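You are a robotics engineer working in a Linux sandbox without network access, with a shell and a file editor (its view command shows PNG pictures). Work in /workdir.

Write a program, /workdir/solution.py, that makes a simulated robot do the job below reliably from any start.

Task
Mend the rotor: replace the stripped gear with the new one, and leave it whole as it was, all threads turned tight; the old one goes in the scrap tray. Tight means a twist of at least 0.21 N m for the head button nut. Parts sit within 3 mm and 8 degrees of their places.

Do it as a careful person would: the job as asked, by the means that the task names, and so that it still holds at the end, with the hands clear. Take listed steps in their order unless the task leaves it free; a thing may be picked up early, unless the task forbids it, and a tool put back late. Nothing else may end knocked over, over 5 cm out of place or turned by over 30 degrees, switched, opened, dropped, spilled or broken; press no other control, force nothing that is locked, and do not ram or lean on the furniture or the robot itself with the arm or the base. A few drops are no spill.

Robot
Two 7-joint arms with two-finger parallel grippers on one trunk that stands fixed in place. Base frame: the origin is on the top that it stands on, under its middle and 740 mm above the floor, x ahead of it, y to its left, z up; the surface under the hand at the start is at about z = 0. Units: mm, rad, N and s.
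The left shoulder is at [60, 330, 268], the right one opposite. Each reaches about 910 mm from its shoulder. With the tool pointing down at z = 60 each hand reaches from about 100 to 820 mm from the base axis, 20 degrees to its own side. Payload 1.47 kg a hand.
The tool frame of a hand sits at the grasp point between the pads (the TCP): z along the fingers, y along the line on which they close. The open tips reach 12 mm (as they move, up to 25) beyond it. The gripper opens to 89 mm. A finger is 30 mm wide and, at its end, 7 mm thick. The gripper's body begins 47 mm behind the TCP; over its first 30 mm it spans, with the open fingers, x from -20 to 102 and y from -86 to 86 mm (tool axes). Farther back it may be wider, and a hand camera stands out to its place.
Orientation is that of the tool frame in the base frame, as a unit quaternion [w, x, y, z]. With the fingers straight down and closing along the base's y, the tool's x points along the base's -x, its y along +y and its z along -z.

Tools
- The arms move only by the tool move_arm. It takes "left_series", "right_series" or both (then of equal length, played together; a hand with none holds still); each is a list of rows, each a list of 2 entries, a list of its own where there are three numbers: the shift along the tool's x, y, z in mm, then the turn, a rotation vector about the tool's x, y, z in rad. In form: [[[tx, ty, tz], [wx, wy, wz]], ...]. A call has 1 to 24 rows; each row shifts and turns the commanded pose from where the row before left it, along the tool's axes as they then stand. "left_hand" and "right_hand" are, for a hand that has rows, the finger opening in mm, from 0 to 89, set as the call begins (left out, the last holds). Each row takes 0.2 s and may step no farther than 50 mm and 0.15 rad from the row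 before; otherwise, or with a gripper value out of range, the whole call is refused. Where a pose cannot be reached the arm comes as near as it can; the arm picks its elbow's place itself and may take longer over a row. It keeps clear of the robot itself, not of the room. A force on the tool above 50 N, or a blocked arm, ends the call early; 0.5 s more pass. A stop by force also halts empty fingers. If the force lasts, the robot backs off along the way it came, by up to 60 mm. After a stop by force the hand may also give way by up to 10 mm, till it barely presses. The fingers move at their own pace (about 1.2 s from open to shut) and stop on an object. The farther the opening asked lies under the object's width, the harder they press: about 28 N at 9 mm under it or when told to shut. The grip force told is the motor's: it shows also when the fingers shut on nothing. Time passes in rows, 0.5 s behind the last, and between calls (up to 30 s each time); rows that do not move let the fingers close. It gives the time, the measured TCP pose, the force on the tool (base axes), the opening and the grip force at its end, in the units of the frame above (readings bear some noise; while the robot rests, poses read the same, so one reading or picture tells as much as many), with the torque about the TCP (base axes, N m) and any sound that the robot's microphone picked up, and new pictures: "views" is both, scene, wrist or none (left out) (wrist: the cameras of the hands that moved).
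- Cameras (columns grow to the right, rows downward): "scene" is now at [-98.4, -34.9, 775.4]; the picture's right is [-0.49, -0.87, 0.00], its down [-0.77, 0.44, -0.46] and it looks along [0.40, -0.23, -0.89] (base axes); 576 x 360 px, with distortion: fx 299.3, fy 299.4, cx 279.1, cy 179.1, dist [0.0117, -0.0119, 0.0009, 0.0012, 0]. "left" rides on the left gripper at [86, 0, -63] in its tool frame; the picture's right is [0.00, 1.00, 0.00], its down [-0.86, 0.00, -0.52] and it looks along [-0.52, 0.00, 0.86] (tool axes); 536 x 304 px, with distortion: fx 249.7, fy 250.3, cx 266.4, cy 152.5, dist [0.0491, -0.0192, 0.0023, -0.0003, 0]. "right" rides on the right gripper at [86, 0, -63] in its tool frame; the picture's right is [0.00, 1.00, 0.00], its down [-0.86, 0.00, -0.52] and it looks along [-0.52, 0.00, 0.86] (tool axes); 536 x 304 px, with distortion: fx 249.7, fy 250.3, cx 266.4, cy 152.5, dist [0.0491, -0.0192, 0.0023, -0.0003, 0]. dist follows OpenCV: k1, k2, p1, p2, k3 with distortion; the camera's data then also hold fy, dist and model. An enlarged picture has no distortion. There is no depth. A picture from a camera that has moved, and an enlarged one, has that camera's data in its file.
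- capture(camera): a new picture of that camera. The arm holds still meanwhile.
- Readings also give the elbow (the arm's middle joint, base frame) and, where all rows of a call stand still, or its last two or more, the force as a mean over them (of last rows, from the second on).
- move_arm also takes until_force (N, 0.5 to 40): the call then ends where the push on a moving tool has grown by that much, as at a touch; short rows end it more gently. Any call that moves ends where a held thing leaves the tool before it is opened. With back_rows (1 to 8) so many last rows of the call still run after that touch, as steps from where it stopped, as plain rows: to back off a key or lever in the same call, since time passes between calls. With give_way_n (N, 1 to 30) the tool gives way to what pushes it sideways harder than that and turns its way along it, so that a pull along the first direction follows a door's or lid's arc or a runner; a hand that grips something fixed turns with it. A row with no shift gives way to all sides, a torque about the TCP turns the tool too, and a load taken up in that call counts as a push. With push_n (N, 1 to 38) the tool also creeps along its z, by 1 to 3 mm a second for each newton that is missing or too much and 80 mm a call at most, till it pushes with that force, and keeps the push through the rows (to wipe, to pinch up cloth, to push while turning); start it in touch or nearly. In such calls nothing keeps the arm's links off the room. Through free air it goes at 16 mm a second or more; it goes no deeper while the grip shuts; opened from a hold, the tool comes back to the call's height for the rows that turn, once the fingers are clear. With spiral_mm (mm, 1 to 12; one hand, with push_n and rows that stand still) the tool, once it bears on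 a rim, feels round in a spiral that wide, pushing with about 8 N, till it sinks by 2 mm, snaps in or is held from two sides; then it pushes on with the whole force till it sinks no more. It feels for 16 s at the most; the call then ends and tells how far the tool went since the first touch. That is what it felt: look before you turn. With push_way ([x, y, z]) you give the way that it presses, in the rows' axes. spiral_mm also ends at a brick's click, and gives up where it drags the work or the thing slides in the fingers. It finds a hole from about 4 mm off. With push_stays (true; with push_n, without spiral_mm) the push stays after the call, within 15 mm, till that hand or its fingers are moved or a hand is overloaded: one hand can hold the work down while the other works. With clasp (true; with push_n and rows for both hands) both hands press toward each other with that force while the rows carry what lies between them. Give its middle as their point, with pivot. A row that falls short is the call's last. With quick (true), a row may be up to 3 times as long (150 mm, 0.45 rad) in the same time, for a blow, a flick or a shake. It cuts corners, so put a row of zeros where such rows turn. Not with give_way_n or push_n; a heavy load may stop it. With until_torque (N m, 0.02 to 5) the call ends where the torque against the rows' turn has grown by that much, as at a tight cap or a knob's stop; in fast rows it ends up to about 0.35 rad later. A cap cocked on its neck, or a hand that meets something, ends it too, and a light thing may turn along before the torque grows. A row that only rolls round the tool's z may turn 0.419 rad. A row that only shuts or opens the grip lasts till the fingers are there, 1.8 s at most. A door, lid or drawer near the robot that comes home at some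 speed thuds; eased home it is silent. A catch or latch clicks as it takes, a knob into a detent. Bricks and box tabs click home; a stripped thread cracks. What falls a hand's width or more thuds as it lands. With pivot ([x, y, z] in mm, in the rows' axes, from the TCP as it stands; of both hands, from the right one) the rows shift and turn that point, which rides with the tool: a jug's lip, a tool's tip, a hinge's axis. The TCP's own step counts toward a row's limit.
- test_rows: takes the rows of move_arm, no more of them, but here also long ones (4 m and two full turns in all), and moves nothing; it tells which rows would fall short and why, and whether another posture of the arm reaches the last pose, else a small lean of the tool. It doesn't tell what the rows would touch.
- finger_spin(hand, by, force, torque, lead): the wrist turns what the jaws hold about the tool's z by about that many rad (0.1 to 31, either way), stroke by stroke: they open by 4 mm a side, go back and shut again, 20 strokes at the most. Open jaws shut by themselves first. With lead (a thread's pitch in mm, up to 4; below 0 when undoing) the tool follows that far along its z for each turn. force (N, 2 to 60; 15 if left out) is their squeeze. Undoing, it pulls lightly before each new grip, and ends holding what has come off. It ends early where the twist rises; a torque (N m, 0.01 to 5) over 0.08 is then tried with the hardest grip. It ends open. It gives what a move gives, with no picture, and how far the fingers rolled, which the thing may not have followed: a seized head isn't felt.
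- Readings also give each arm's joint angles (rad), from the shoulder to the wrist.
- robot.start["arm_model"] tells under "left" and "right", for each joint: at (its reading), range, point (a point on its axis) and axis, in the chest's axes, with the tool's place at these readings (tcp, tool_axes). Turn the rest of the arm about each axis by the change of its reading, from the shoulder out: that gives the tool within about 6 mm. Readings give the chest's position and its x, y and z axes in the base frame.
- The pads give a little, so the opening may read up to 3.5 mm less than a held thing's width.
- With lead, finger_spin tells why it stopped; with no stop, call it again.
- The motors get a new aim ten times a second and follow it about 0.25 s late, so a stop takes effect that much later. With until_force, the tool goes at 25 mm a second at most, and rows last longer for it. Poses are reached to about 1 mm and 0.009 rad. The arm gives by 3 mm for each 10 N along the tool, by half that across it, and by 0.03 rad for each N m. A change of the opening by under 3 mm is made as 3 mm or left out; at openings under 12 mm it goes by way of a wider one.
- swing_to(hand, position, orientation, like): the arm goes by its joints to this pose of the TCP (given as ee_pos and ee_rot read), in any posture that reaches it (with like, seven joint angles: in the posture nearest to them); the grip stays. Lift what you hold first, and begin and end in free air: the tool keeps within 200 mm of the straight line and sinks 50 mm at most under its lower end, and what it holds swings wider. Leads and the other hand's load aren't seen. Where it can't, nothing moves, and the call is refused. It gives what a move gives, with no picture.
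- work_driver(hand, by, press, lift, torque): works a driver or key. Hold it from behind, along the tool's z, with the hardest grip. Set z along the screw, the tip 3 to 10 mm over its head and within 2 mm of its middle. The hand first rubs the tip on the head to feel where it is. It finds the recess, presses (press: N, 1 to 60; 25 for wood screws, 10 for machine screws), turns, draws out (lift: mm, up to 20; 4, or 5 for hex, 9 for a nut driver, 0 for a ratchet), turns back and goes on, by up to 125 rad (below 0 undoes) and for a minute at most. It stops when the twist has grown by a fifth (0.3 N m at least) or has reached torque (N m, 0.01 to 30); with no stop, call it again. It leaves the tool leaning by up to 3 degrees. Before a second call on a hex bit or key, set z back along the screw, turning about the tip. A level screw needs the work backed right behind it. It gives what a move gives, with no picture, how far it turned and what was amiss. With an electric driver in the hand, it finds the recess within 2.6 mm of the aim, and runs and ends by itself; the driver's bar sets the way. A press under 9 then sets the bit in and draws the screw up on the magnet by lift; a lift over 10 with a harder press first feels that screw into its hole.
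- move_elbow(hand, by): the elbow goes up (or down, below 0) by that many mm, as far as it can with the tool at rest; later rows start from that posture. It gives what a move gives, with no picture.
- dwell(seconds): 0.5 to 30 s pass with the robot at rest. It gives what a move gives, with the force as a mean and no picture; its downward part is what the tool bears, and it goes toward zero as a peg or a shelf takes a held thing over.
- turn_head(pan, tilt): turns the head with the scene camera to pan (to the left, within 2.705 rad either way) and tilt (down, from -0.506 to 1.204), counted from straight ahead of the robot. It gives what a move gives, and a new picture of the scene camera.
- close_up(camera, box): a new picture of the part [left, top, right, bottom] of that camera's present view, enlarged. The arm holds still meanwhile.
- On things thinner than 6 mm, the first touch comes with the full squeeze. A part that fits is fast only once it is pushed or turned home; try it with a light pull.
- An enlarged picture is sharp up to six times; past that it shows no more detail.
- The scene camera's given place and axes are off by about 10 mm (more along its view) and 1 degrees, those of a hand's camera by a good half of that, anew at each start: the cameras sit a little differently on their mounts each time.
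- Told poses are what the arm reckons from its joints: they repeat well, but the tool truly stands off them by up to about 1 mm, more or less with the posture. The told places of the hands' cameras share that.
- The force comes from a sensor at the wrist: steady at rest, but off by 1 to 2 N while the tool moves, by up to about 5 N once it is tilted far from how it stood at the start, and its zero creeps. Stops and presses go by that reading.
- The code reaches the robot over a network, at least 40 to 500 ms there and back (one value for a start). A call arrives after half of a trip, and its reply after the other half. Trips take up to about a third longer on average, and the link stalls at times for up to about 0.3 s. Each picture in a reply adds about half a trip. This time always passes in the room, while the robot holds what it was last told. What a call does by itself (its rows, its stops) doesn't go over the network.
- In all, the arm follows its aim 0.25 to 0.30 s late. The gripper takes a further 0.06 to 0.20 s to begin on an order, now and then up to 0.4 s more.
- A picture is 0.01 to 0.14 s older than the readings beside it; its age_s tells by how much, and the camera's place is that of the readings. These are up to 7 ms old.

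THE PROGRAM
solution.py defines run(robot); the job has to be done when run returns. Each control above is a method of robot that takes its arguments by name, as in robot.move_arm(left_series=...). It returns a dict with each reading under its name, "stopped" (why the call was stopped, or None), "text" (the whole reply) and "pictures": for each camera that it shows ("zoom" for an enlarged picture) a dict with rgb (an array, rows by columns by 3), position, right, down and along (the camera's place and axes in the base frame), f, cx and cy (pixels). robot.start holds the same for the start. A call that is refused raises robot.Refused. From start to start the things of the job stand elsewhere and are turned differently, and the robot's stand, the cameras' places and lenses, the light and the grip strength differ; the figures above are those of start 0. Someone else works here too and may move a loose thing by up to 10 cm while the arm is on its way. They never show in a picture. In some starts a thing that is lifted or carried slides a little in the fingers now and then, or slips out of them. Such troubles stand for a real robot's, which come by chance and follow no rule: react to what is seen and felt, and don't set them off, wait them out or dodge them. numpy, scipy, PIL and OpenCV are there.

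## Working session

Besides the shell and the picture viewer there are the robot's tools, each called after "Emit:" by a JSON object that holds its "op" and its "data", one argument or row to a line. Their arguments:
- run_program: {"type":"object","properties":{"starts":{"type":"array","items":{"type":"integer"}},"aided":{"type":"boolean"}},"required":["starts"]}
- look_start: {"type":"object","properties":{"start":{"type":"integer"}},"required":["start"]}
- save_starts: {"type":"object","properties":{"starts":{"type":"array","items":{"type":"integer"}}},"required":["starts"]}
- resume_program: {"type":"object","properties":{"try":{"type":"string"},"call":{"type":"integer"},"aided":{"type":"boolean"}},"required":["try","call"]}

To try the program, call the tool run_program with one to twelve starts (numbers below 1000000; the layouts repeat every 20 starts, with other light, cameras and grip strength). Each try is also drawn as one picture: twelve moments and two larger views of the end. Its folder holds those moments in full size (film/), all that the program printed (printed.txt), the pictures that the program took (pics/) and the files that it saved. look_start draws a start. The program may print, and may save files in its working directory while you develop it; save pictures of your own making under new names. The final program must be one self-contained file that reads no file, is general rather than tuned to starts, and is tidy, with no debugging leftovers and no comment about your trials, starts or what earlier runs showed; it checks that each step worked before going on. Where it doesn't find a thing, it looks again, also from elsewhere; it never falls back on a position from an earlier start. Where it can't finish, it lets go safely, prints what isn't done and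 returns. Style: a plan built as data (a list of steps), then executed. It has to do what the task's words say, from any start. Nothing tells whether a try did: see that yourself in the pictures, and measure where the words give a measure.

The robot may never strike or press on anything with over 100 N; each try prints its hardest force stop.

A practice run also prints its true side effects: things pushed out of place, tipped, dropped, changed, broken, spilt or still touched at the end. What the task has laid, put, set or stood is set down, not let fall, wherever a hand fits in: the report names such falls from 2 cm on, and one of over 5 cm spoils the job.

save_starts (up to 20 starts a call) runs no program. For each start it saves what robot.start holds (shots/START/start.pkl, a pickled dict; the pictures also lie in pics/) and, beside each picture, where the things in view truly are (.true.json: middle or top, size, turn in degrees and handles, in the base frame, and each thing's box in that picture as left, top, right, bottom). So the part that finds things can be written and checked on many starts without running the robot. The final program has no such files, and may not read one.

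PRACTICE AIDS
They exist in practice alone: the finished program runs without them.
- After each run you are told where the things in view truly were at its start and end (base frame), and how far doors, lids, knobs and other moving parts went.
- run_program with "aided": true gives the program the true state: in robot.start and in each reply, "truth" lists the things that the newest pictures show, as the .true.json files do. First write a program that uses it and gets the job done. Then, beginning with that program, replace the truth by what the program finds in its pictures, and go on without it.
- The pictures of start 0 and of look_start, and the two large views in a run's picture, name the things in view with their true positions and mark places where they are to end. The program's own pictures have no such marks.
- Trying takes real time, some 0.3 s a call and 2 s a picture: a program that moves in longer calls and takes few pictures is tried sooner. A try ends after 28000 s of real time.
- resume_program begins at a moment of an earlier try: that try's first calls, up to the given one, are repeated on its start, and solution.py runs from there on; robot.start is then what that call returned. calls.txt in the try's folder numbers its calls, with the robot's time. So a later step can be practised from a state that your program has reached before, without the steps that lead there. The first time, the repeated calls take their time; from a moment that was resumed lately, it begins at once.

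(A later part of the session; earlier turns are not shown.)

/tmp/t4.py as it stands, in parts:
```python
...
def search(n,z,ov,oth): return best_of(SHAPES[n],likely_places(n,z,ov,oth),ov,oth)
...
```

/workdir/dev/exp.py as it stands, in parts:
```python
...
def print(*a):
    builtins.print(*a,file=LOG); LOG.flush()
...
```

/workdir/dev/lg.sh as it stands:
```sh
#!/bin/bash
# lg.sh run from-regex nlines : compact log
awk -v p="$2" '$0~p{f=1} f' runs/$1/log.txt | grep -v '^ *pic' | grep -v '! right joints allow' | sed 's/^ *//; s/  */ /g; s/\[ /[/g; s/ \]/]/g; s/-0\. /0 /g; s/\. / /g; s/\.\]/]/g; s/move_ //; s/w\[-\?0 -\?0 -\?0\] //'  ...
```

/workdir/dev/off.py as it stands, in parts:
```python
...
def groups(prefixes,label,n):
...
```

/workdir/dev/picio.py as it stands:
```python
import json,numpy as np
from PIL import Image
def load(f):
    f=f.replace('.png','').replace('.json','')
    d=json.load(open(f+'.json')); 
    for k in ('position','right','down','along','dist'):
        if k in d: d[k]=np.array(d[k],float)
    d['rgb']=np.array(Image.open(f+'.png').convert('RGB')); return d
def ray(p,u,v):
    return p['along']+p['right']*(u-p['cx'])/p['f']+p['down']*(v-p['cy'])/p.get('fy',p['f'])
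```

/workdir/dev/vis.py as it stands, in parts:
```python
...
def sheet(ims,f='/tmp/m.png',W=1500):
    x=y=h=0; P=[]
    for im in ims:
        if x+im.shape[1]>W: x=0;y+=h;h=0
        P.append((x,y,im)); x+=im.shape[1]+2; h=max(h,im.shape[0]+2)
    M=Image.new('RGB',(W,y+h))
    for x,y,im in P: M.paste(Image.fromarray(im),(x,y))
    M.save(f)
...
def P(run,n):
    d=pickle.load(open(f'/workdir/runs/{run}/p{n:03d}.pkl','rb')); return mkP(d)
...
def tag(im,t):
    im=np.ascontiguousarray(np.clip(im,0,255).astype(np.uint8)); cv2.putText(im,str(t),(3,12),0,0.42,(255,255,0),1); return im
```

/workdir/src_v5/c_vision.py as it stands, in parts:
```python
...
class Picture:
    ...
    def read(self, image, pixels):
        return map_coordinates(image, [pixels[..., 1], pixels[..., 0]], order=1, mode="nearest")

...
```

Emit:
{"op": "run_program", "data": {
  "starts": [105,106,107,108,109,110,111,112],
  "aided": true
}}

```text
start 105: the program ran to its end; ended at 1655 s after 932 calls; force stops 0; side effects: none; picture: runs/044_start105/film.png
truly, at the start (base frame, mm): mast stand middle [271.0, -179.0, 88.0], turned -74.0 degrees; tail drive gear middle [271.0, -179.0, 39.0], turned -74.0 degrees; new gear middle [149.0, 24.0, 20.0], turned 99.0 degrees; bearing bridge middle [283.0, -175.0, 96.0], turned -74.0 degrees; swashplate middle [282.0, -175.0, 105.0], turned -74.0 degrees; swash driver middle [271.0, -179.0, 124.0], turned -74.0 degrees; rotor hub middle [271.0, -179.0, 145.0], turned -74.0 degrees; head button nut middle [271.0, -179.0, 163.0], turned -74.0 degrees; stripped gear middle [271.0, -179.0, 54.0], turned -74.0 degrees; scrap top [315.0, -402.0, 13.0], turned -89.0 degrees; rotor leaflet middle [544.0, -122.0, 133.0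], turned -91.0 degrees; grey kit board middle [280.0, -143.0, 11.0], turned -89.0 degrees; scrap tray middle [315.0, -402.0, 22.0], turned -89.0 degrees
truly, at the end (base frame, mm): mast stand middle [271.0, -179.0, 88.0], turned -74.0 degrees; tail drive gear middle [271.0, -179.0, 39.0], turned -74.0 degrees; new gear middle [271.0, -178.0, 54.0], turned 46.0 degrees; bearing bridge middle [283.0, -175.0, 96.0], turned -73.0 degrees; swashplate middle [282.0, -175.0, 105.0], turned -71.0 degrees; swash driver middle [313.0, 87.0, 16.0], turned -121.0 degrees; rotor hub middle [384.0, 56.0, 19.0], turned -90.0 degrees; head button nut middle [378.0, 165.0, 17.0], turned -29.0 degrees; stripped gear middle [316.0, -403.0, 24.0], turned -133.0 degrees; scrap top [316.0, -402.0, 13.0], turned -89.0 degrees; grey kit board middle [280.0, -143.0, 11.0], turned -89.0 degrees; rotor leaflet middle [544.0, -122.0, 133.0], turned -91.0 degrees
inject bridge slide_on [ 271. -178.  193.]
mount bridge: INJECTED
inject driver carry_to [290. -53.  76.]
mount driver: INJECTED
mount driver: the fingers did not get down to the driver
mount driver: the fingers did not get down to the driver
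mount driver: the fingers did not get down to the driver
mount driver: the fingers did not get down to the driver
inject driver carry_to [312.  87.  51.]
mount driver: INJECTED
Not done: mount driver; mount hub; start_thread nut; screw_down nut; tighten nut; inspect.
t 1654.6 calls 932 pics 238

start 106: the program ran to its end; ended at 993 s after 537 calls; force stops 0; side effects: none; picture: runs/044_start106/film.png
truly, at the start (base frame, mm): mast stand middle [304.0, -150.0, 88.0], turned -94.0 degrees; tail drive gear middle [304.0, -150.0, 39.0], turned -94.0 degrees; new gear middle [144.0, 58.0, 19.0], turned 94.0 degrees; bearing bridge middle [316.0, -151.0, 96.0], turned -94.0 degrees; swashplate middle [316.0, -151.0, 105.0], turned -94.0 degrees; swash driver middle [304.0, -150.0, 124.0], turned -94.0 degrees; rotor hub middle [304.0, -150.0, 145.0], turned -94.0 degrees; head button nut middle [304.0, -150.0, 163.0], turned -94.0 degrees; stripped gear middle [304.0, -150.0, 54.0], turned -94.0 degrees; rotor leaflet middle [554.0, -221.0, 133.0], turned -88.0 degrees; grey kit board middle [290.0, -140.0, 11.0], turned -90.0 degrees; scrap tray middle [320.0, -400.0, 22.0], turned -90.0 degrees
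truly, at the end (base frame, mm): mast stand middle [304.0, -149.0, 88.0], turned -94.0 degrees; tail drive gear middle [304.0, -149.0, 39.0], turned -94.0 degrees; new gear middle [304.0, -150.0, 54.0], turned 86.0 degrees; bearing bridge middle [316.0, -150.0, 96.0], turned -94.0 degrees; swashplate middle [316.0, -150.0, 105.0], turned -94.0 degrees; swash driver middle [304.0, -149.0, 124.0], turned -94.0 degrees; rotor hub middle [304.0, -149.0, 145.0], turned -94.0 degrees; head button nut middle [304.0, -149.0, 163.0], turned 74.0 degrees; stripped gear middle [320.0, -399.0, 24.0], turned -135.0 degrees; scrap top [320.0, -400.0, 13.0], turned -90.0 degrees; scrap tray middle [320.0, -400.0, 22.0], turned -90.0 degrees; rotor leaflet middle [554.0, -221.0, 133.0], turned -88.0 degrees; grey kit board middle [290.0, -140.0, 11.0], turned -90.0 degrees
inject nut carry_to [337. -10. 147.]
set_aside nut: INJECTED
inject swashplate sink [ 303. -150.  122.]
mount swashplate: the swashplate has slipped from the fingers
inject hub carry_to [358.  19. 114.]
mount hub: INJECTED
The nut is tight at 0.31 N m.
The rotor is mended.
t 993.3 calls 537 pics 122

start 107: the program ran to its end; ended at 1017 s after 592 calls; force stops 0; side effects: none; picture: runs/044_start107/film.png
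truly, at the start (base frame, mm): mast stand middle [299.0, -160.0, 88.0], turned -128.0 degrees; tail drive gear middle [299.0, -160.0, 39.0], turned -128.0 degrees; new gear middle [139.0, 61.0, 19.0], turned 12.0 degrees; bearing bridge middle [308.0, -168.0, 96.0], turned -128.0 degrees; swashplate middle [308.0, -167.0, 105.0], turned -128.0 degrees; swash driver middle [299.0, -160.0, 124.0], turned -128.0 degrees; rotor hub middle [299.0, -160.0, 145.0], turned -128.0 degrees; head button nut middle [299.0, -160.0, 163.0], turned -128.0 degrees; stripped gear middle [299.0, -160.0, 54.0], turned -128.0 degrees; scrap top [314.0, -419.0, 13.0], turned -90.0 degrees; rotor leaflet middle [540.0, -159.0, 133.0], turned -91.0 degrees; scrap tray middle [314.0, -419.0, 22.0], turned -90.0 degrees; grey kit board middle [284.0, -159.0, 11.0], turned -90.0 degrees
truly, at the end (base frame, mm): mast stand middle [299.0, -160.0, 88.0], turned -128.0 degrees; tail drive gear middle [299.0, -160.0, 39.0], turned -129.0 degrees; new gear middle [299.0, -160.0, 54.0], turned -69.0 degrees; bearing bridge middle [308.0, -168.0, 96.0], turned -129.0 degrees; swashplate middle [308.0, -168.0, 105.0], turned -129.0 degrees; swash driver middle [298.0, -160.0, 124.0], turned -129.0 degrees; rotor hub middle [299.0, -159.0, 145.0], turned -128.0 degrees; head button nut middle [299.0, -160.0, 163.0], turned -26.0 degrees; stripped gear middle [313.0, -418.0, 24.0], turned -135.0 degrees; scrap top [314.0, -419.0, 13.0], turned -90.0 degrees; scrap tray middle [314.0, -419.0, 22.0], turned -90.0 degrees; rotor leaflet middle [540.0, -159.0, 133.0], turned -91.0 degrees; grey kit board middle [284.0, -159.0, 11.0], turned -90.0 degrees
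inject hub carry_to [ 312. -113.  194.]
set_aside hub: INJECTED
inject collar carry_to [ 281. -137.  195.]
mount collar: INJECTED
The nut is tight at 0.30 N m.
The rotor is mended.
t 1017.1 calls 592 pics 133

start 108: the program ran to its end; ended at 971 s after 548 calls; force stops 0; side effects: none; picture: runs/044_start108/film.png
truly, at the start (base frame, mm): mast stand middle [259.0, -170.0, 88.0], turned -98.0 degrees; tail drive gear middle [259.0, -170.0, 39.0], turned -98.0 degrees; new gear middle [147.0, 46.0, 20.0], turned 144.0 degrees; bearing bridge middle [271.0, -172.0, 96.0], turned -98.0 degrees; swashplate middle [271.0, -171.0, 105.0], turned -98.0 degrees; swash driver middle [259.0, -170.0, 124.0], turned -98.0 degrees; rotor hub middle [259.0, -170.0, 145.0], turned -98.0 degrees; head button nut middle [259.0, -170.0, 163.0], turned -98.0 degrees; stripped gear middle [259.0, -170.0, 54.0], turned -98.0 degrees; scrap top [320.0, -400.0, 13.0], turned -90.0 degrees; rotor leaflet middle [544.0, -51.0, 133.0], turned -89.0 degrees; grey kit board middle [290.0, -140.0, 11.0], turned -90.0 degrees; scrap tray middle [320.0, -400.0, 22.0], turned -90.0 degrees
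truly, at the end (base frame, mm): mast stand middle [259.0, -170.0, 88.0], turned -98.0 degrees; tail drive gear middle [259.0, -170.0, 39.0], turned -98.0 degrees; new gear middle [259.0, -170.0, 54.0], turned 143.0 degrees; bearing bridge middle [272.0, -171.0, 96.0], turned -98.0 degrees; swashplate middle [271.0, -171.0, 105.0], turned -98.0 degrees; swash driver middle [259.0, -170.0, 124.0], turned -98.0 degrees; rotor hub middle [259.0, -170.0, 145.0], turned -98.0 degrees; head button nut middle [259.0, -170.0, 163.0], turned 6.0 degrees; stripped gear middle [321.0, -399.0, 24.0], turned -135.0 degrees; scrap top [320.0, -400.0, 13.0], turned -90.0 degrees; scrap tray middle [320.0, -400.0, 22.0], turned -90.0 degrees; grey kit board middle [290.0, -140.0, 11.0], turned -90.0 degrees; rotor leaflet middle [544.0, -51.0, 133.0], turned -89.0 degrees
inject bridge slide_on [ 259. -169.  200.]
mount bridge: INJECTED
inject swashplate carry_to [379. -46.  45.]
mount swashplate: INJECTED
inject hub carry_to [344.   9.  80.]
mount hub: INJECTED
The nut is tight at 0.30 N m.
The rotor is mended.
t 971.0 calls 548 pics 122

start 109: the program ran to its end; ended at 1737 s after 997 calls; force stops 0; side effects: none; picture: runs/044_start109/film.png
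truly, at the start (base frame, mm): mast stand middle [294.0, -157.0, 88.0], turned -76.0 degrees; tail drive gear middle [294.0, -157.0, 39.0], turned -76.0 degrees; new gear middle [144.0, 51.0, 20.0], turned -123.0 degrees; bearing bridge middle [306.0, -154.0, 96.0], turned -76.0 degrees; swashplate middle [305.0, -154.0, 105.0], turned -76.0 degrees; swash driver middle [294.0, -157.0, 124.0], turned -76.0 degrees; rotor hub middle [294.0, -157.0, 145.0], turned -76.0 degrees; head button nut middle [294.0, -157.0, 163.0], turned -76.0 degrees; stripped gear middle [294.0, -157.0, 54.0], turned -76.0 degrees; rotor leaflet middle [550.0, -193.0, 133.0], turned -90.0 degrees; grey kit board middle [282.0, -142.0, 11.0], turned -90.0 degrees; scrap tray middle [311.0, -402.0, 22.0], turned -90.0 degrees
truly, at the end (base frame, mm): mast stand middle [293.0, -157.0, 88.0], turned -75.0 degrees; tail drive gear middle [294.0, -157.0, 39.0], turned -76.0 degrees; new gear middle [203.0, -129.0, 31.0], turned -148.0 degrees; shaft collar middle [287.0, 32.0, 16.0], turned -178.0 degrees; bearing bridge middle [390.0, -53.0, 26.0], turned -90.0 degrees; swashplate middle [191.0, -43.0, 21.0], turned -76.0 degrees; swash driver middle [316.0, 134.0, 16.0], turned -150.0 degrees; rotor hub middle [366.0, 74.0, 19.0], turned -120.0 degrees; head button nut middle [371.0, 170.0, 17.0], turned -152.0 degrees; stripped gear middle [310.0, -402.0, 24.0], turned -136.0 degrees; scrap top [311.0, -402.0, 13.0], turned -90.0 degrees; grey kit board middle [282.0, -142.0, 11.0], turned -90.0 degrees
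inject nut carry_to [350.  81.  51.]
set_aside nut: INJECTED
set_aside nut: the nut is no longer where it was
inject hub carry_to [ 293. -158.  184.]
set_aside hub: INJECTED
inject hub set_down [383.  63.  43.]
set_aside hub: the hub has slipped from the fingers
inject swashplate carry_to [ 329. -104.  166.]
set_aside swashplate: INJECTED
set_aside swashplate: the swashplate has slipped from the fingers
inject collar carry_to [290. -14.  66.]
set_aside collar: INJECTED
inject new gear carry_to [ 263. -113.  195.]
mount new gear: INJECTED
mount new gear: the new gear is nowhere to be seen
mount new gear: the new gear is nowhere to be seen
mount new gear: the new gear is nowhere to be seen
mount new gear: the new gear is nowhere to be seen
mount new gear: the new gear is nowhere to be seen
Not done: mount new gear; mount collar; mount bridge; mount swashplate; mount driver; mount hub; start_thread nut; screw_down nut; tighten nut; inspect.
t 1737.1 calls 997 pics 263

start 110: the program ran to its end; ended at 1478 s after 835 calls; force stops 0; side effects: none; picture: runs/044_start110/film.png
truly, at the start (base frame, mm): mast stand middle [255.0, -191.0, 88.0], turned -67.0 degrees; tail drive gear middle [255.0, -191.0, 39.0], turned -67.0 degrees; new gear middle [148.0, 47.0, 20.0], turned -170.0 degrees; bearing bridge middle [266.0, -186.0, 96.0], turned -67.0 degrees; swashplate middle [266.0, -186.0, 105.0], turned -67.0 degrees; swash driver middle [255.0, -191.0, 124.0], turned -67.0 degrees; rotor hub middle [255.0, -191.0, 145.0], turned -67.0 degrees; head button nut middle [255.0, -191.0, 163.0], turned -67.0 degrees; stripped gear middle [255.0, -191.0, 54.0], turned -67.0 degrees; scrap top [320.0, -400.0, 13.0], turned -90.0 degrees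; rotor leaflet middle [558.0, -115.0, 133.0], turned -86.0 degrees; grey kit board middle [290.0, -140.0, 11.0], turned -90.0 degrees; scrap tray middle [320.0, -400.0, 22.0], turned -90.0 degrees
truly, at the end (base frame, mm): mast stand middle [255.0, -190.0, 88.0], turned -67.0 degrees; tail drive gear middle [255.0, -190.0, 39.0], turned -65.0 degrees; new gear middle [254.0, -190.0, 54.0], turned -125.0 degrees; bearing bridge middle [266.0, -186.0, 96.0], turned -67.0 degrees; swashplate middle [266.0, -186.0, 105.0], turned -68.0 degrees; swash driver middle [255.0, -190.0, 124.0], turned -67.0 degrees; rotor hub middle [254.0, -191.0, 145.0], turned -67.0 degrees; head button nut middle [255.0, -190.0, 163.0], turned 113.0 degrees; stripped gear middle [320.0, -398.0, 24.0], turned -135.0 degrees; scrap top [320.0, -400.0, 13.0], turned -90.0 degrees; scrap tray middle [320.0, -400.0, 22.0], turned -90.0 degrees; grey kit board middle [290.0, -140.0, 11.0], turned -90.0 degrees; rotor leaflet middle [558.0, -115.0, 133.0], turned -86.0 degrees
inject nut carry_to [302. -55.  99.]
set_aside nut: INJECTED
inject hub draw_off [ 255. -190.  153.]
set_aside hub: the hub has slipped from the fingers
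inject swashplate carry_to [ 268. -139.  194.]
set_aside swashplate: INJECTED
inject bridge carry_to [ 367. -121.   55.]
set_aside bridge: INJECTED
mount new gear: the new gear is no longer where it was
inject new gear pick_up [210. -41.  14.]
mount new gear: INJECTED
inject bridge carry_to [ 308. -155.  114.]
mount bridge: INJECTED
mount bridge: the bridge is no longer where it was
inject swashplate carry_to [ 269. -136.  195.]
mount swashplate: INJECTED
The nut is tight at 0.32 N m.
The rotor is mended.
t 1477.4 calls 835 pics 197

start 111: the program ran to its end; ended at 2694 s after 1534 calls; force stops 0; side effects: none; picture: runs/044_start111/film.png
truly, at the start (base frame, mm): mast stand middle [305.0, -140.0, 88.0], turned -85.0 degrees; tail drive gear middle [305.0, -140.0, 39.0], turned -85.0 degrees; new gear middle [140.0, 61.0, 19.0], turned 170.0 degrees; bearing bridge middle [317.0, -139.0, 96.0], turned -85.0 degrees; swashplate middle [317.0, -139.0, 105.0], turned -85.0 degrees; swash driver middle [305.0, -140.0, 124.0], turned -85.0 degrees; rotor hub middle [305.0, -140.0, 145.0], turned -85.0 degrees; head button nut middle [305.0, -140.0, 163.0], turned -85.0 degrees; stripped gear middle [305.0, -140.0, 54.0], turned -85.0 degrees; scrap top [320.0, -400.0, 13.0], turned -90.0 degrees; scrap tray middle [320.0, -400.0, 22.0], turned -90.0 degrees; rotor leaflet middle [557.0, -134.0, 133.0], turned -90.0 degrees; grey kit board middle [290.0, -140.0, 11.0], turned -90.0 degrees
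truly, at the end (base frame, mm): mast stand middle [304.0, -139.0, 88.0], turned -85.0 degrees; tail drive gear middle [304.0, -139.0, 39.0], turned -85.0 degrees; new gear middle [140.0, 61.0, 19.0], turned 170.0 degrees; bearing bridge middle [317.0, -138.0, 96.0], turned -85.0 degrees; swashplate middle [316.0, -138.0, 105.0], turned -85.0 degrees; swash driver middle [304.0, -139.0, 124.0], turned -85.0 degrees; rotor hub middle [347.0, -6.0, 28.0], turned -111.0 degrees; head button nut middle [378.0, 166.0, 17.0], turned -46.0 degrees; stripped gear middle [304.0, -139.0, 54.0], turned -85.0 degrees; scrap top [320.0, -400.0, 13.0], turned -90.0 degrees; grey kit board middle [290.0, -140.0, 11.0], turned -90.0 degrees; rotor leaflet middle [557.0, -134.0, 133.0], turned -90.0 degrees
inject hub carry_to [347. -10. 127.]
set_aside hub: INJECTED
set_aside hub: the hub is nowhere to be seen
set_aside hub: the hub is nowhere to be seen
set_aside hub: the hub is nowhere to be seen
set_aside hub: the hub is nowhere to be seen
set_aside hub: the hub is nowhere to be seen
Not done: set_aside hub; set_aside driver; set_aside swashplate; set_aside bridge; set_aside collar; scrap old gear; mount new gear; mount collar; mount bridge; mount swashplate; mount driver; mount hub; start_thread nut; screw_down nut; tighten nut; inspect.
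t 2693.7 calls 1534 pics 370

start 112: the program ran to its end; ended at 3324 s after 1976 calls; force stops 0; side effects: none; picture: runs/044_start112/film.png
truly, at the start (base frame, mm): mast stand middle [293.0, -144.0, 88.0], turned -91.0 degrees; tail drive gear middle [293.0, -144.0, 39.0], turned -91.0 degrees; new gear middle [142.0, -69.0, 19.0], turned -117.0 degrees; bearing bridge middle [305.0, -144.0, 96.0], turned -91.0 degrees; swashplate middle [305.0, -144.0, 105.0], turned -91.0 degrees; swash driver middle [293.0, -144.0, 124.0], turned -91.0 degrees; rotor hub middle [293.0, -144.0, 145.0], turned -91.0 degrees; head button nut middle [293.0, -144.0, 163.0], turned -91.0 degrees; stripped gear middle [293.0, -144.0, 54.0], turned -91.0 degrees; scrap top [320.0, -400.0, 13.0], turned -90.0 degrees; rotor leaflet middle [549.0, -136.0, 133.0], turned -91.0 degrees; scrap tray middle [320.0, -400.0, 22.0], turned -90.0 degrees; grey kit board middle [290.0, -140.0, 11.0], turned -90.0 degrees
truly, at the end (base frame, mm): mast stand middle [293.0, -144.0, 88.0], turned -91.0 degrees; tail drive gear middle [293.0, -144.0, 39.0], turned -91.0 degrees; new gear middle [293.0, -144.0, 54.0], turned -152.0 degrees; bearing bridge middle [305.0, -145.0, 96.0], turned -91.0 degrees; swashplate middle [305.0, -145.0, 105.0], turned -91.0 degrees; swash driver middle [293.0, -144.0, 124.0], turned -91.0 degrees; rotor hub middle [349.0, -3.0, 27.0], turned -112.0 degrees; head button nut middle [378.0, 163.0, 17.0], turned -48.0 degrees; stripped gear middle [322.0, -401.0, 24.0], turned -135.0 degrees; scrap top [320.0, -400.0, 13.0], turned -90.0 degrees; grey kit board middle [290.0, -140.0, 11.0], turned -90.0 degrees; rotor leaflet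 middle [549.0, -136.0, 133.0], turned -91.0 degrees
inject bridge draw_off [ 293. -144.   87.]
set_aside bridge: the bridge has slipped from the fingers
inject bridge set_down [276.  38.  27.]
set_aside bridge: the bridge has slipped from the fingers
inject collar carry_to [345. -71.  98.]
mount collar: INJECTED
mount collar: the collar is no longer where it was
mount swashplate: the swashplate is no longer where it was
inject hub carry_to [346.  -1. 114.]
mount hub: INJECTED
mount hub: the hub is nowhere to be seen
mount hub: the hub is nowhere to be seen
mount hub: the hub is nowhere to be seen
mount hub: the hub is nowhere to be seen
mount hub: the hub is nowhere to be seen
Not done: mount hub; start_thread nut; screw_down nut; tighten nut; inspect.
t 3324.4 calls 1976 pics 486
```

```bash
cd /workdir; for r in 044_start111 044_start112 044_start109 044_start105; do echo == $r; N=$(grep -n "INJECT " runs/$r/log.txt | tail -$([ $r = 044_start105 ] && echo 2 || echo 1) | head -1 | cut -d: -f1); tail -n +$N runs/$r/log.txt | grep -E "INJECT |~|pic [0-9]|support|< settled|< spot.*\[|RAISED|best_grasp \(" | sed 's/^ *//; s/  */ /g' | cut -c1-130 | head -24 | tr '\n' '|'; echo; done; sed -n 30,80p dev/vis.py
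```

```text
== 044_start111
INJECT ('hub', 'set_aside') carry_to [ 347. -10.3 126.5 -106.7 0.1]|~ hub [ 347. -6. 7. -111.] tilt 8|RAISED Trouble('INJECTED')|RAISED Trouble('INJECTED')|RAISED Trouble('INJECTED')|pic 11|pic 12|pic 13|< spot [ 344.2 -4.9 10.3 -112.6 0. ] |pic 14|pic 15|pic 16|< spot [ 344.2 -6.6 10.1 -112.7 0. ] |pic 17|pic 18|pic 19|< spot [343.9 -5.6 9.9 67.4 0. ] |pic 20|pic 21|pic 22|pic 23|< spot [ 347.4 -7.1 10. -109.4 0. ] |pic 24|pic 25|
== 044_start112
INJECT ('hub', 'mount') carry_to [ 345.8 -0.6 113.8 -110.1 0.2]|~ hub [ 349. -3. 7. -112.] tilt 7|RAISED Trouble('INJECTED')|RAISED Trouble('INJECTED')|RAISED Trouble('INJECTED')|RAISED Trouble('INJECTED')|pic 127|pic 128|pic 129|< spot [ 347. -3.4 11.7 -113.7 0. ] |pic 130|pic 131|pic 132|< spot [ 347.1 -4.2 10.4 -113.6 0. ] |pic 133|pic 134|pic 135|< spot [346.8 -3.6 10.6 66.5 0. ] |pic 136|pic 137|pic 138|pic 139|< spot [ 349. -5.2 12. -110.6 0. ] |pic 140|
== 044_start109
INJECT ('new gear', 'mount') carry_to [ 262.5 -112.9 194.6 -72.9 0.3]|~ new gear [ 203. -129. 6. -148.] tilt 14|RAISED Trouble('INJECTED')|RAISED Trouble('INJECTED')|RAISED Trouble('INJECTED')|RAISED Trouble('INJECTED')|pic 117|pic 118|pic 119|< spot [ 191.2 -127.4 8.7 -89.8 0. ] |pic 120|pic 121|pic 122|pic 123|< spot [ 199.4 -134.3 8.3 -89.6 0. ] |pic 124|pic 125|pic 126|pic 127|pic 128|< spot [ 200.8 -127. 8.9 -86.3 0. ] |pic 129|pic 130|pic 131|
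== 044_start105
INJECT ('driver', 'mount') carry_to [ 290.3 -53. 75.6 -110.6 0.2]|~ driver [ 290. -56. 4. -109.] tilt 17|RAISED Trouble('INJECTED')|RAISED Trouble('INJECTED')|RAISED Trouble('INJECTED')|RAISED Trouble('INJECTED')|pic 74|pic 75|pic 76|< spot [ 288.9 -55.4 9. -119.2 0. ] |pic 77|pic 78|pic 79|< spot [291.1 -55.4 9.3 109.4 0. ] |pic 80|pic 81|pic 82|< spot [ 440.1 -280.4 9.1 88.1 0. ] |pic 83|pic 84|pic 85|pic 86|pic 87|pic 88|
def draw(p,solids,pose,others=(),k=2,crop=True,full=False):
    im=cv2.resize(np.clip(p.rgb,0,255).astype(np.uint8),None,fx=k,fy=k,interpolation=cv2.INTER_CUBIC)
    if full:
        for s,T in [(s,pose) for s in solids]+p.hand():
            h=cv2.convexHull(((p.project(carry(T,s.points))+.5)*k-.5).clip(-9000,9000).round().astype(np.int32)); cv2.polylines(im,[h],True,(255,0,255),1)
    pts,n,c=outline(p,solids,pose,list(others)); px=p.project(carry(pose,pts))
    if len(px):
      m=find_borders(p,px,n,c,4)
      for q,mm in zip(px,m): cv2.circle(im,tuple(((q+.5)*k-.5).round().astype(int).tolist()),1,(0,255,0) if abs(mm)<1.5 else (255,255,0) if mm==mm else (255,0,255),-1)
      if crop:
        a=p.project(carry(pose,np.concatenate([s.points for s in solids]))); lo=np.maximum(a.min(0)-12,0)*k; hi=(a.max(0)+12)*k; im=im[int(lo[1]):int(hi[1]),int(lo[0]):int(hi[0])]
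    return im
def sheet(ims,f='/tmp/m.png',W=1500):
    x=y=h=0; P=[]
    for im in ims:
        if x+im.shape[1]>W: x=0;y+=h;h=0
        P.append((x,y,im)); x+=im.shape[1]+2; h=max(h,im.shape[0]+2)
    M=Image.new('RGB',(W,y+h))
    for x,y,im in P: M.paste(Image.fromarray(im),(x,y))
    M.save(f)
def rotor_solids():
    return SHAPES['stand']+[s.moved(upright(0,0,SEATS[n])) for n in SEATS if n!='new gear' for s in SHAPES[n]]
def show(T): return np.r_[T[:3,3],np.degrees(yaw_of(T)),np.degrees(lean_of(T))].round(1)
np.set_printoptions(suppress=True,linewidth=200)
def P(run,n):
    d=pickle.load(open(f'/workdir/runs/{run}/p{n:03d}.pkl','rb')); return mkP(d)
def mkP(d):
    lens=Lens(); lens.mount=d['mount']; lens.gains=d['gains']
    p=Picture.__new__(Picture); p.lens=lens; p.tool=d['tool']; p.gap=d['gap']; p.rgb=d['rgb'].astype(np.float32); p.focal=d['focal']; p.centre=d['centre']; p.size=np.array(p.rgb.shape[1::-1]); p.told=d['told']; p.shades={}; p.load=[]
    p.truth=d['truth']; p.label=d['label']; p.state=d['state']; p.call=d['call']; p.raw=d['raw']; p.fresh=d['fresh']
    return p
def allP(run):
    out=[]
    for f in sorted(glob.glob(f'/workdir/runs/{run}/p[0-9]*.pkl')):
        p=mkP(pickle.load(open(f,'rb'))); p.n=int(f[-7:-4]); p.run=run; out.append(p)
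    return out
def tag(im,t):
    im=np.ascontiguousarray(np.clip(im,0,255).astype(np.uint8)); cv2.putText(im,str(t),(3,12),0,0.42,(255,255,0),1); return im
```

```bash
cd /workdir; cat > /tmp/v.py <<'E'
import sys; sys.path.insert(0,'/workdir/dev')
from vis import *
ims=[]
for r,ns in (('044_start111',(14,15,16)),('044_start109',(120,121,122)),('044_start105',(77,78,79))):
    for n in ns:
        p=P(r,n); ims.append(tag(cv2.resize(p.rgb,None,fx=.9,fy=.9),f'{r[-3:]} {n}'))
sheet(ims,W=1460)
E
python3 /tmp/v.py; dev/lg.sh 044_start111 "pic 16" 30 140 | grep -v "^#"
```

```text
> spot hub [1 9 17 25 33 41 49] ([344.22 -4.85 10.31],50)
fit 11s/3p agree 0.31 d[1.1 -1.2 -3.4] w[0 0 -2.7] -> [347.5 -5.3 21.6 67.6 0]
fit 11s/3p agree 0.10 d[6.7 2.1 -2.4] w[0 0 1.6] -> [356.3 -9 46.6 71.9 0]
fit 11s/3p agree 0.16 d[3.2 -0.9 -4.5] w[0 0 -2.4] -> [339.9 -25.2 20.5 67.9 0]
> spot hub on its side [1 9 17 25 33 41 49] ([344.22 -4.85 10.31],50)
fit 11s/3p agree 0.29 d[0.1 0.4 0.5] w[0 0 -1.9] -> [345.7 -5.8 9.5 68.4 0]
fit 11s/3p agree 0.24 d[6.8 9.4 -7.9] w[0 0 3] -> [360.8 -9.6 41.1 65.5 0]
fit 11s/3p agree 0.14 d[-2.9 -8.2 -5.3] w[0 0 3.1] -> [334.8 8.5 43.7 73.4 0]
fit 11s/3p agree 0.01 d[2.3 -0.4 0] w[0 0 -4.1] -> [345.4 -3.8 9 111.2 0]
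fit 11s/3p agree 0.00 d[0 0 0] -> [346 -6 9 160.3 0]
fit 11s/3p agree 0.02 d[-5 5 -0.9] w[0 0 14.5] -> [352.7 -8.4 8.1 -140.2 0]
fit 11s/3p agree 0.30 d[0 -0.5 0.7] w[0 0 -2.2] -> [345.5 -5.8 9.7 -111.9 0]
fit 11s/3p agree 0.01 d[-2.3 0.4 0] w[0 0 -4.1] -> [345.4 -3.8 9 -68.8 0]
fit 11s/3p agree 0.00 d[0 0 0] -> [346 -6 9 -19.7 0]
fit 11s/3p agree 0.03 d[4.3 -4.7 -0.2] w[0 0 16.8] -> [351.9 -8.4 8.8 42.2 0]
> spot hub on its back [1 9 17 25 33 41 49] ([344.22 -4.85 10.31],50)
fit 11s/3p agree 0.32 d[1.1 -1.2 -3.6] w[0 0 -2.7] -> [347.5 -5.3 21.4 67.6 0]
fit 11s/3p agree 0.13 d[1.2 3.7 -6.3] w[0 0 0.8] -> [354.9 -7.7 42.7 71.1 0]
fit 11s/3p agree 0.15 d[4.2 -0.6 -3.7] w[0 0 -2.7] -> [340 -24.3 21.3 67.6 0]
> spot hub on its side
fit 11s/1p agree 0.49 d[-1.3 1.4 1.1] w[0 0 -3] -> [344.2 -6.7 10.1 67.3 0]
fit 11s/1p agree 0.23 d[1 1.2 0.2] w[0 0 -0.8] -> [379.2 81.3 9.2 69.5 0]
fit 11s/1p agree 0.17 d[-2 1 0.5] w[0 0 0.2] -> [302.2 -95.3 9.5 62.7 0]
fit 11s/1p agree 0.00 d[-5.1 -0.3 -0.1] w[0 0 -0.9] -> [348.5 -10.5 8.9 114.4 0]
fit 11s/1p agree 0.00 d[0 0 0] -> [346 -6 9 160.3 0]
fit 11s/1p agree 0.02 d[-0.6 0 -0] w[0 0 0.1] -> [346.5 -5.7 9 -154.6 0]
fit 11s/1p agree 0.55 d[1.2 -1.5 1.1] w[0 0 -3] -> [344.2 -6.6 10.1 -112.7 0]
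fit 11s/1p agree 0.00 d[5.1 0.3 -0.1] w[0 0 -0.9] -> [348.5 -10.5 8.9 -65.6 0]
fit 11s/1p agree 0.00 d[0 0 0] -> [346 -6 9 -19.7 0]
fit 11s/1p agree 0.02 d[0.6 0 -0] w[0 0 0.1] -> [346.5 -5.7 9 25.4 0]
```

View /tmp/m.png

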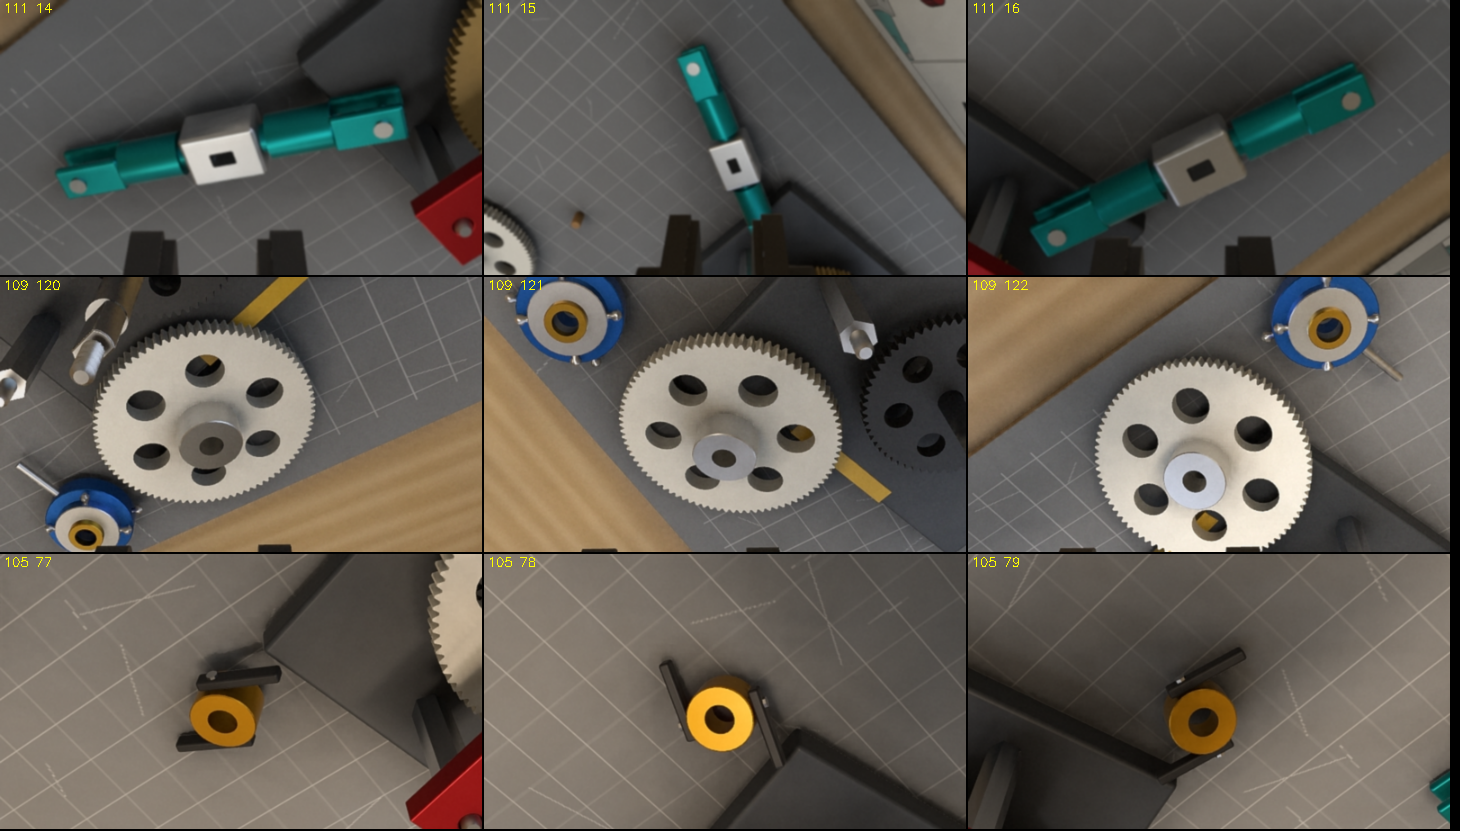

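```bash
cd /workdir; r=044_start105; N=$(grep -n "INJECT " runs/$r/log.txt | sed -n 2p | cut -d: -f1); tail -n +$N runs/$r/log.txt | grep -E "INJECT |~|< identify|< locate|best_grasp \(|until_force|< pick_up|> set_down|> leave|> stand_up" | sed 's/^ *//; s/  */ /g; s/ F\[.*STOP/ STOP/' | cut -c1-150 | head -60
```

```text
INJECT ('driver', 'mount') carry_to [ 290.3 -53. 75.6 -110.6 0.2]
~ driver [ 290. -56. 4. -109.] tilt 17
< identify driver [ 290.8 -57.7 11.9 -109.4 17.1] err [ 0.8 -1.7 7.9] -0.4 T17
> stand_up driver
< locate [ 290.2 -58.1 12.3 -109.2 17.6] err [ 0.2 -2.1 8.3] -0.2
< best_grasp ([ 290.2 -58.1 12.3 -109.2 17.6],G31x,[ 289.5 -52.2 42.8 -106.9 168. ],45.0) 
#414 t768.6 move_ n1 d[ 8.6 0. 44. ] w[ 0. -0. 0.] {'until_force': 5} p[288.9,-51.8,54.5] STOP stopped in row 1 (right hand): the force on the tool ch
~ swashplate [ 270.6 -178.7 93. -72. ] tilt 0
< identify driver [ 290.3 -57.8 11.4 -109.7 16.8] err [ 0.3 -1.8 7.4] -0.7 T17
> stand_up driver
< locate [ 290.3 -58.4 11.5 -109.4 17.1] err [ 0.3 -2.4 7.5] -0.4
< best_grasp ([ 290.3 -58.4 11.5 -109.4 17.1],G31x,[ 289.7 -52.8 42. -107.3 167.8],45.0) 
#634 t1139.1 move_ n1 d[ 8.8 -0. 44. ] w[ 0. 0. -0.] {'until_force': 5} p[289.3,-52.5,57.7] STOP stopped in row 1 (right hand): the force on the tool 
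< identify driver [ 290.5 -57.6 11.7 -109.9 16.3] err [ 0.5 -1.6 7.7] -0.9 T17
> stand_up driver
< locate [ 290.2 -57.9 11.8 -109.4 17.2] err [ 0.2 -1.9 7.8] -0.4
< best_grasp ([ 290.2 -57.9 11.8 -109.4 17.2],G31x,[ 289.5 -52.3 42.4 -107.2 167.8],45.0) 
#702 t1257.4 move_ n1 d[ 8.9 0. 44. ] w[-0. -0. -0.] {'until_force': 5} p[288.6,-51.3,54.6] STOP stopped in row 1 (right hand): the force on the tool 
< identify driver [ 290.6 -57.6 11.6 -109.7 16.6] err [ 0.6 -1.6 7.6] -0.7 T17
> stand_up driver
< locate [ 290.2 -58.2 12. -109.6 17.6] err [ 0.2 -2.2 8. ] -0.6
< best_grasp ([ 290.2 -58.2 12. -109.6 17.6],G31x,[ 289.9 -52.3 42.5 -107.6 168.4],45.0) 
#778 t1395.1 move_ n1 d[ 8.4 -0. 44.1] w[ 0. -0. 0.] {'until_force': 5} p[289.3,-51.7,53.2] STOP stopped in row 1 (right hand): the force on the tool 
< identify driver [ 290.6 -57.7 11.5 -109.8 16.3] err [ 0.6 -1.7 7.5] -0.8 T17
> stand_up driver
< locate [ 290.4 -58.2 11.7 -109.4 17.2] err [ 0.4 -2.2 7.7] -0.4
< best_grasp ([ 290.4 -58.2 11.7 -109.4 17.2],G24x,[288. -46.4 45.6 145.4 138.8],38.0) 
#899 t1602.6 move_ n1 d[27.9 0. 33.9] w[-0. 0. 0.] {'until_force': 5} p[287.9,-46.7,45.2] F[-0.9,-0.3,0.1] Mz0.03 gap38.0/0.1 q[1.3,0.3,-0.1,2.3,-0.6,
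~ driver [ 290. -56. 25. -110.] tilt 16
< pick_up held driver [ 290.4 -57.8 31.6 -109.3 16.9] err [ 0.4 -1.8 6.6] 0.7
> set_down [ 318. 122. 9. -125. 0.]
~ driver [ 318. 121. 50. -126.] tilt 5
#906 t1614.2 move_ n10 d[34.4 -0. 64.4] w[0. 0. 0.] {'until_force': 2.5} p[316.4,124.3,44.4] STOP stopped in row 7 (right hand): the force on the tool
~ driver [ 318. 122. 8. -126.] tilt 5
~ driver [ 318. 122. 9. -128.] tilt 0
< locate [ 318.1 121.6 9. -128. 0. ] err [ 0.1 -0.4 0. ] 0.0
< best_grasp ([ 318.1 121.6 9. -128. 0. ],G31,[318.1 121.6 36.5 52. 180. ],45.0) 
#919 t1635.7 move_ n2 d[-0. 0. 45.] w[ 0. 0. -0.] {'until_force': 5} p[318.1,121.6,37.4] F[-0.1,-0.1,0.1] Mz0.0 gap44.7/0.1 q[1.2,0.5,-0.2,2.0,0.1,0.7
~ driver [ 318. 122. 29. -128.] tilt 0
< pick_up held driver [ 318.2 121.6 29.2 -127.7 0.1] err [ 0.2 -0.4 0.2] 0.3
~ driver [ 312. 87. 50. -122.] tilt 0
INJECT ('driver', 'mount') carry_to [ 312.2 86.9 50.5 -121.7 0.1]
~ driver [ 313. 87. 9. -121.] tilt 0
> stand_up None
```

```bash
cd /workdir; python3 - <<'E'
import re,glob,numpy as np
for f in sorted(glob.glob('runs/0[1-4]*/log.txt')):
    if f[5:8] in ('022','023','024','025','027','040','041','044'): continue
    L=open(f).read().split('\n'); m=re.search(r'stand \[\s*([-\d.]+)\s+([-\d.]+)',L[0])
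    if not m: continue
    S=np.array(m.groups(),float); step=''; t0=0
    for i,l in enumerate(L):
        if re.match(r'> \w+',l): step=l[2:]
        t=re.search(r'#\d+ t([\d.]+)',l)
        if t and re.search(r'/2\d\.\d ',l) and 'right_hand' in l: t0=float(t.group(1))
        if 'STOP' in l and 'left the tool' in l:
            p=np.array(re.search(r' p\[([^\]]*)\]',l).group(1).split(','),float)
            nx=next((x for x in L[i:] if '< identify' in x or '< find_on_mast True' in x or 'nowhere' in x),'')
            print(f[5:-8],step[:22],'dt %.0f'%(float(t.group(1))-t0),'r %.0f z %.0f'%(np.linalg.norm(p[:2]-S),p[2]),re.sub(r'.*(T\d+)$',r'\1',nx.strip())[:22])
E
```

```text
016_start11 set_aside bridge dt 2 r 35 z 149 
016_start5 scrap old gear dt 8 r 6 z 240 
016_start6 set_aside swashplate dt 3 r 1 z 192 
017_start5 set_aside driver dt 9 r 288 z 238 < find_on_mast True [ 
017_start5 set_aside swashplate dt 2 r 0 z 150 < find_on_mast True [ 
018_start11 mount bridge dt 4 r 157 z 240 < find_on_mast True [ 
018_start11 start_thread nut dt 3 r 312 z 200 < find_on_mast True [ 
018_start16 set_aside collar dt 2 r 6 z 127 RAISED Trouble('the co
018_start17 mount bridge dt 2 r 123 z 180 
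018_start17 mount hub dt 3 r 282 z 200 
018_start6 set_aside bridge dt 2 r 35 z 135 < find_on_mast True [ 
018_start9 set_aside collar dt 4 r 6 z 171 RAISED Trouble('the co
021_start11 start_thread nut dt 4 r 181 z 80 < find_on_mast True [ 
021_start17 mount new gear dt 2 r 234 z 89 < find_on_mast True [ 
021_start17 mount hub dt 2 r 227 z 79 < find_on_mast True [ 
021_start5 mount driver dt 7 r 1 z 239 
021_start6 set_aside collar dt 5 r 5 z 206 < find_on_mast True [ 
021_start6 start_thread nut dt 3 r 251 z 80 < find_on_mast True [ 
021_start9 mount new gear dt 3 r 256 z 198 < find_on_mast True [ 
028_start41 mount collar dt 2 r 118 z 66 T0
028_start41 mount collar dt 1 r 120 z 63 T0
028_start43 mount collar dt 2 r 262 z 64 T0
028_start44 set_aside collar dt 3 r 6 z 160 < find_on_mast True [ 
028_start44 mount new gear dt 6 r 79 z 220 T0
028_start46 set_aside driver dt 10 r 150 z 83 T0
028_start46 set_aside driver dt 6 r 332 z 78 T0
028_start46 set_aside collar dt 15 r 138 z 59 T0
028_start51 start_thread nut dt 5 r 244 z 80 T0
033_start11 scrap old gear dt 6 r 6 z 216 < find_on_mast True [ 
033_start49 set_aside swashplate dt 4 r 0 z 201 < find_on_mast True [ 
033_start49 scrap old gear dt 2 r 4 z 122 < find_on_mast True [ 
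033_start49 mount swashplate dt 1 r 153 z 60 T0
033_start49 start_thread nut dt 4 r 160 z 81 T0
033_start55 set_aside nut dt 11 r 285 z 78 T0
033_start9 set_aside collar dt 10 r 161 z 82 T90
038_start16 set_aside hub dt 8 r 57 z 221 < find_on_mast True [ 
038_start16 set_aside bridge dt 3 r 35 z 162 < find_on_mast True [ 
038_start16 mount bridge dt 3 r 167 z 105 T0
038_start22 mount swashplate dt 10 r 324 z 72 T1
038_start22 mount swashplate dt 4 r 143 z 128 T0
038_start6 set_aside hub dt 1 r 1 z 188 < find_on_mast True [ 
038_start60 mount new gear dt 3 r 168 z 110 T0
038_start72 set_aside bridge dt 2 r 35 z 132 < find_on_mast True [ 
038_start9 set_aside nut dt 11 r 336 z 80 T0
042_start90 set_aside driver dt 11 r 305 z 76 T0
042_start90 set_aside driver dt 5 r 340 z 79 T0
042_start91 set_aside nut dt 9 r 146 z 146 T0
042_start91 set_aside collar dt 2 r 5 z 140 < find_on_mast True [ 
043_start101 mount swashplate dt 3 r 152 z 82 T0
043_start101 mount swashplate dt 4 r 126 z 87 T0
043_start92 recover bridge dt 2 r 220 z 56 T1
043_start92 mount swashplate dt 4 r 178 z 80 T0
```

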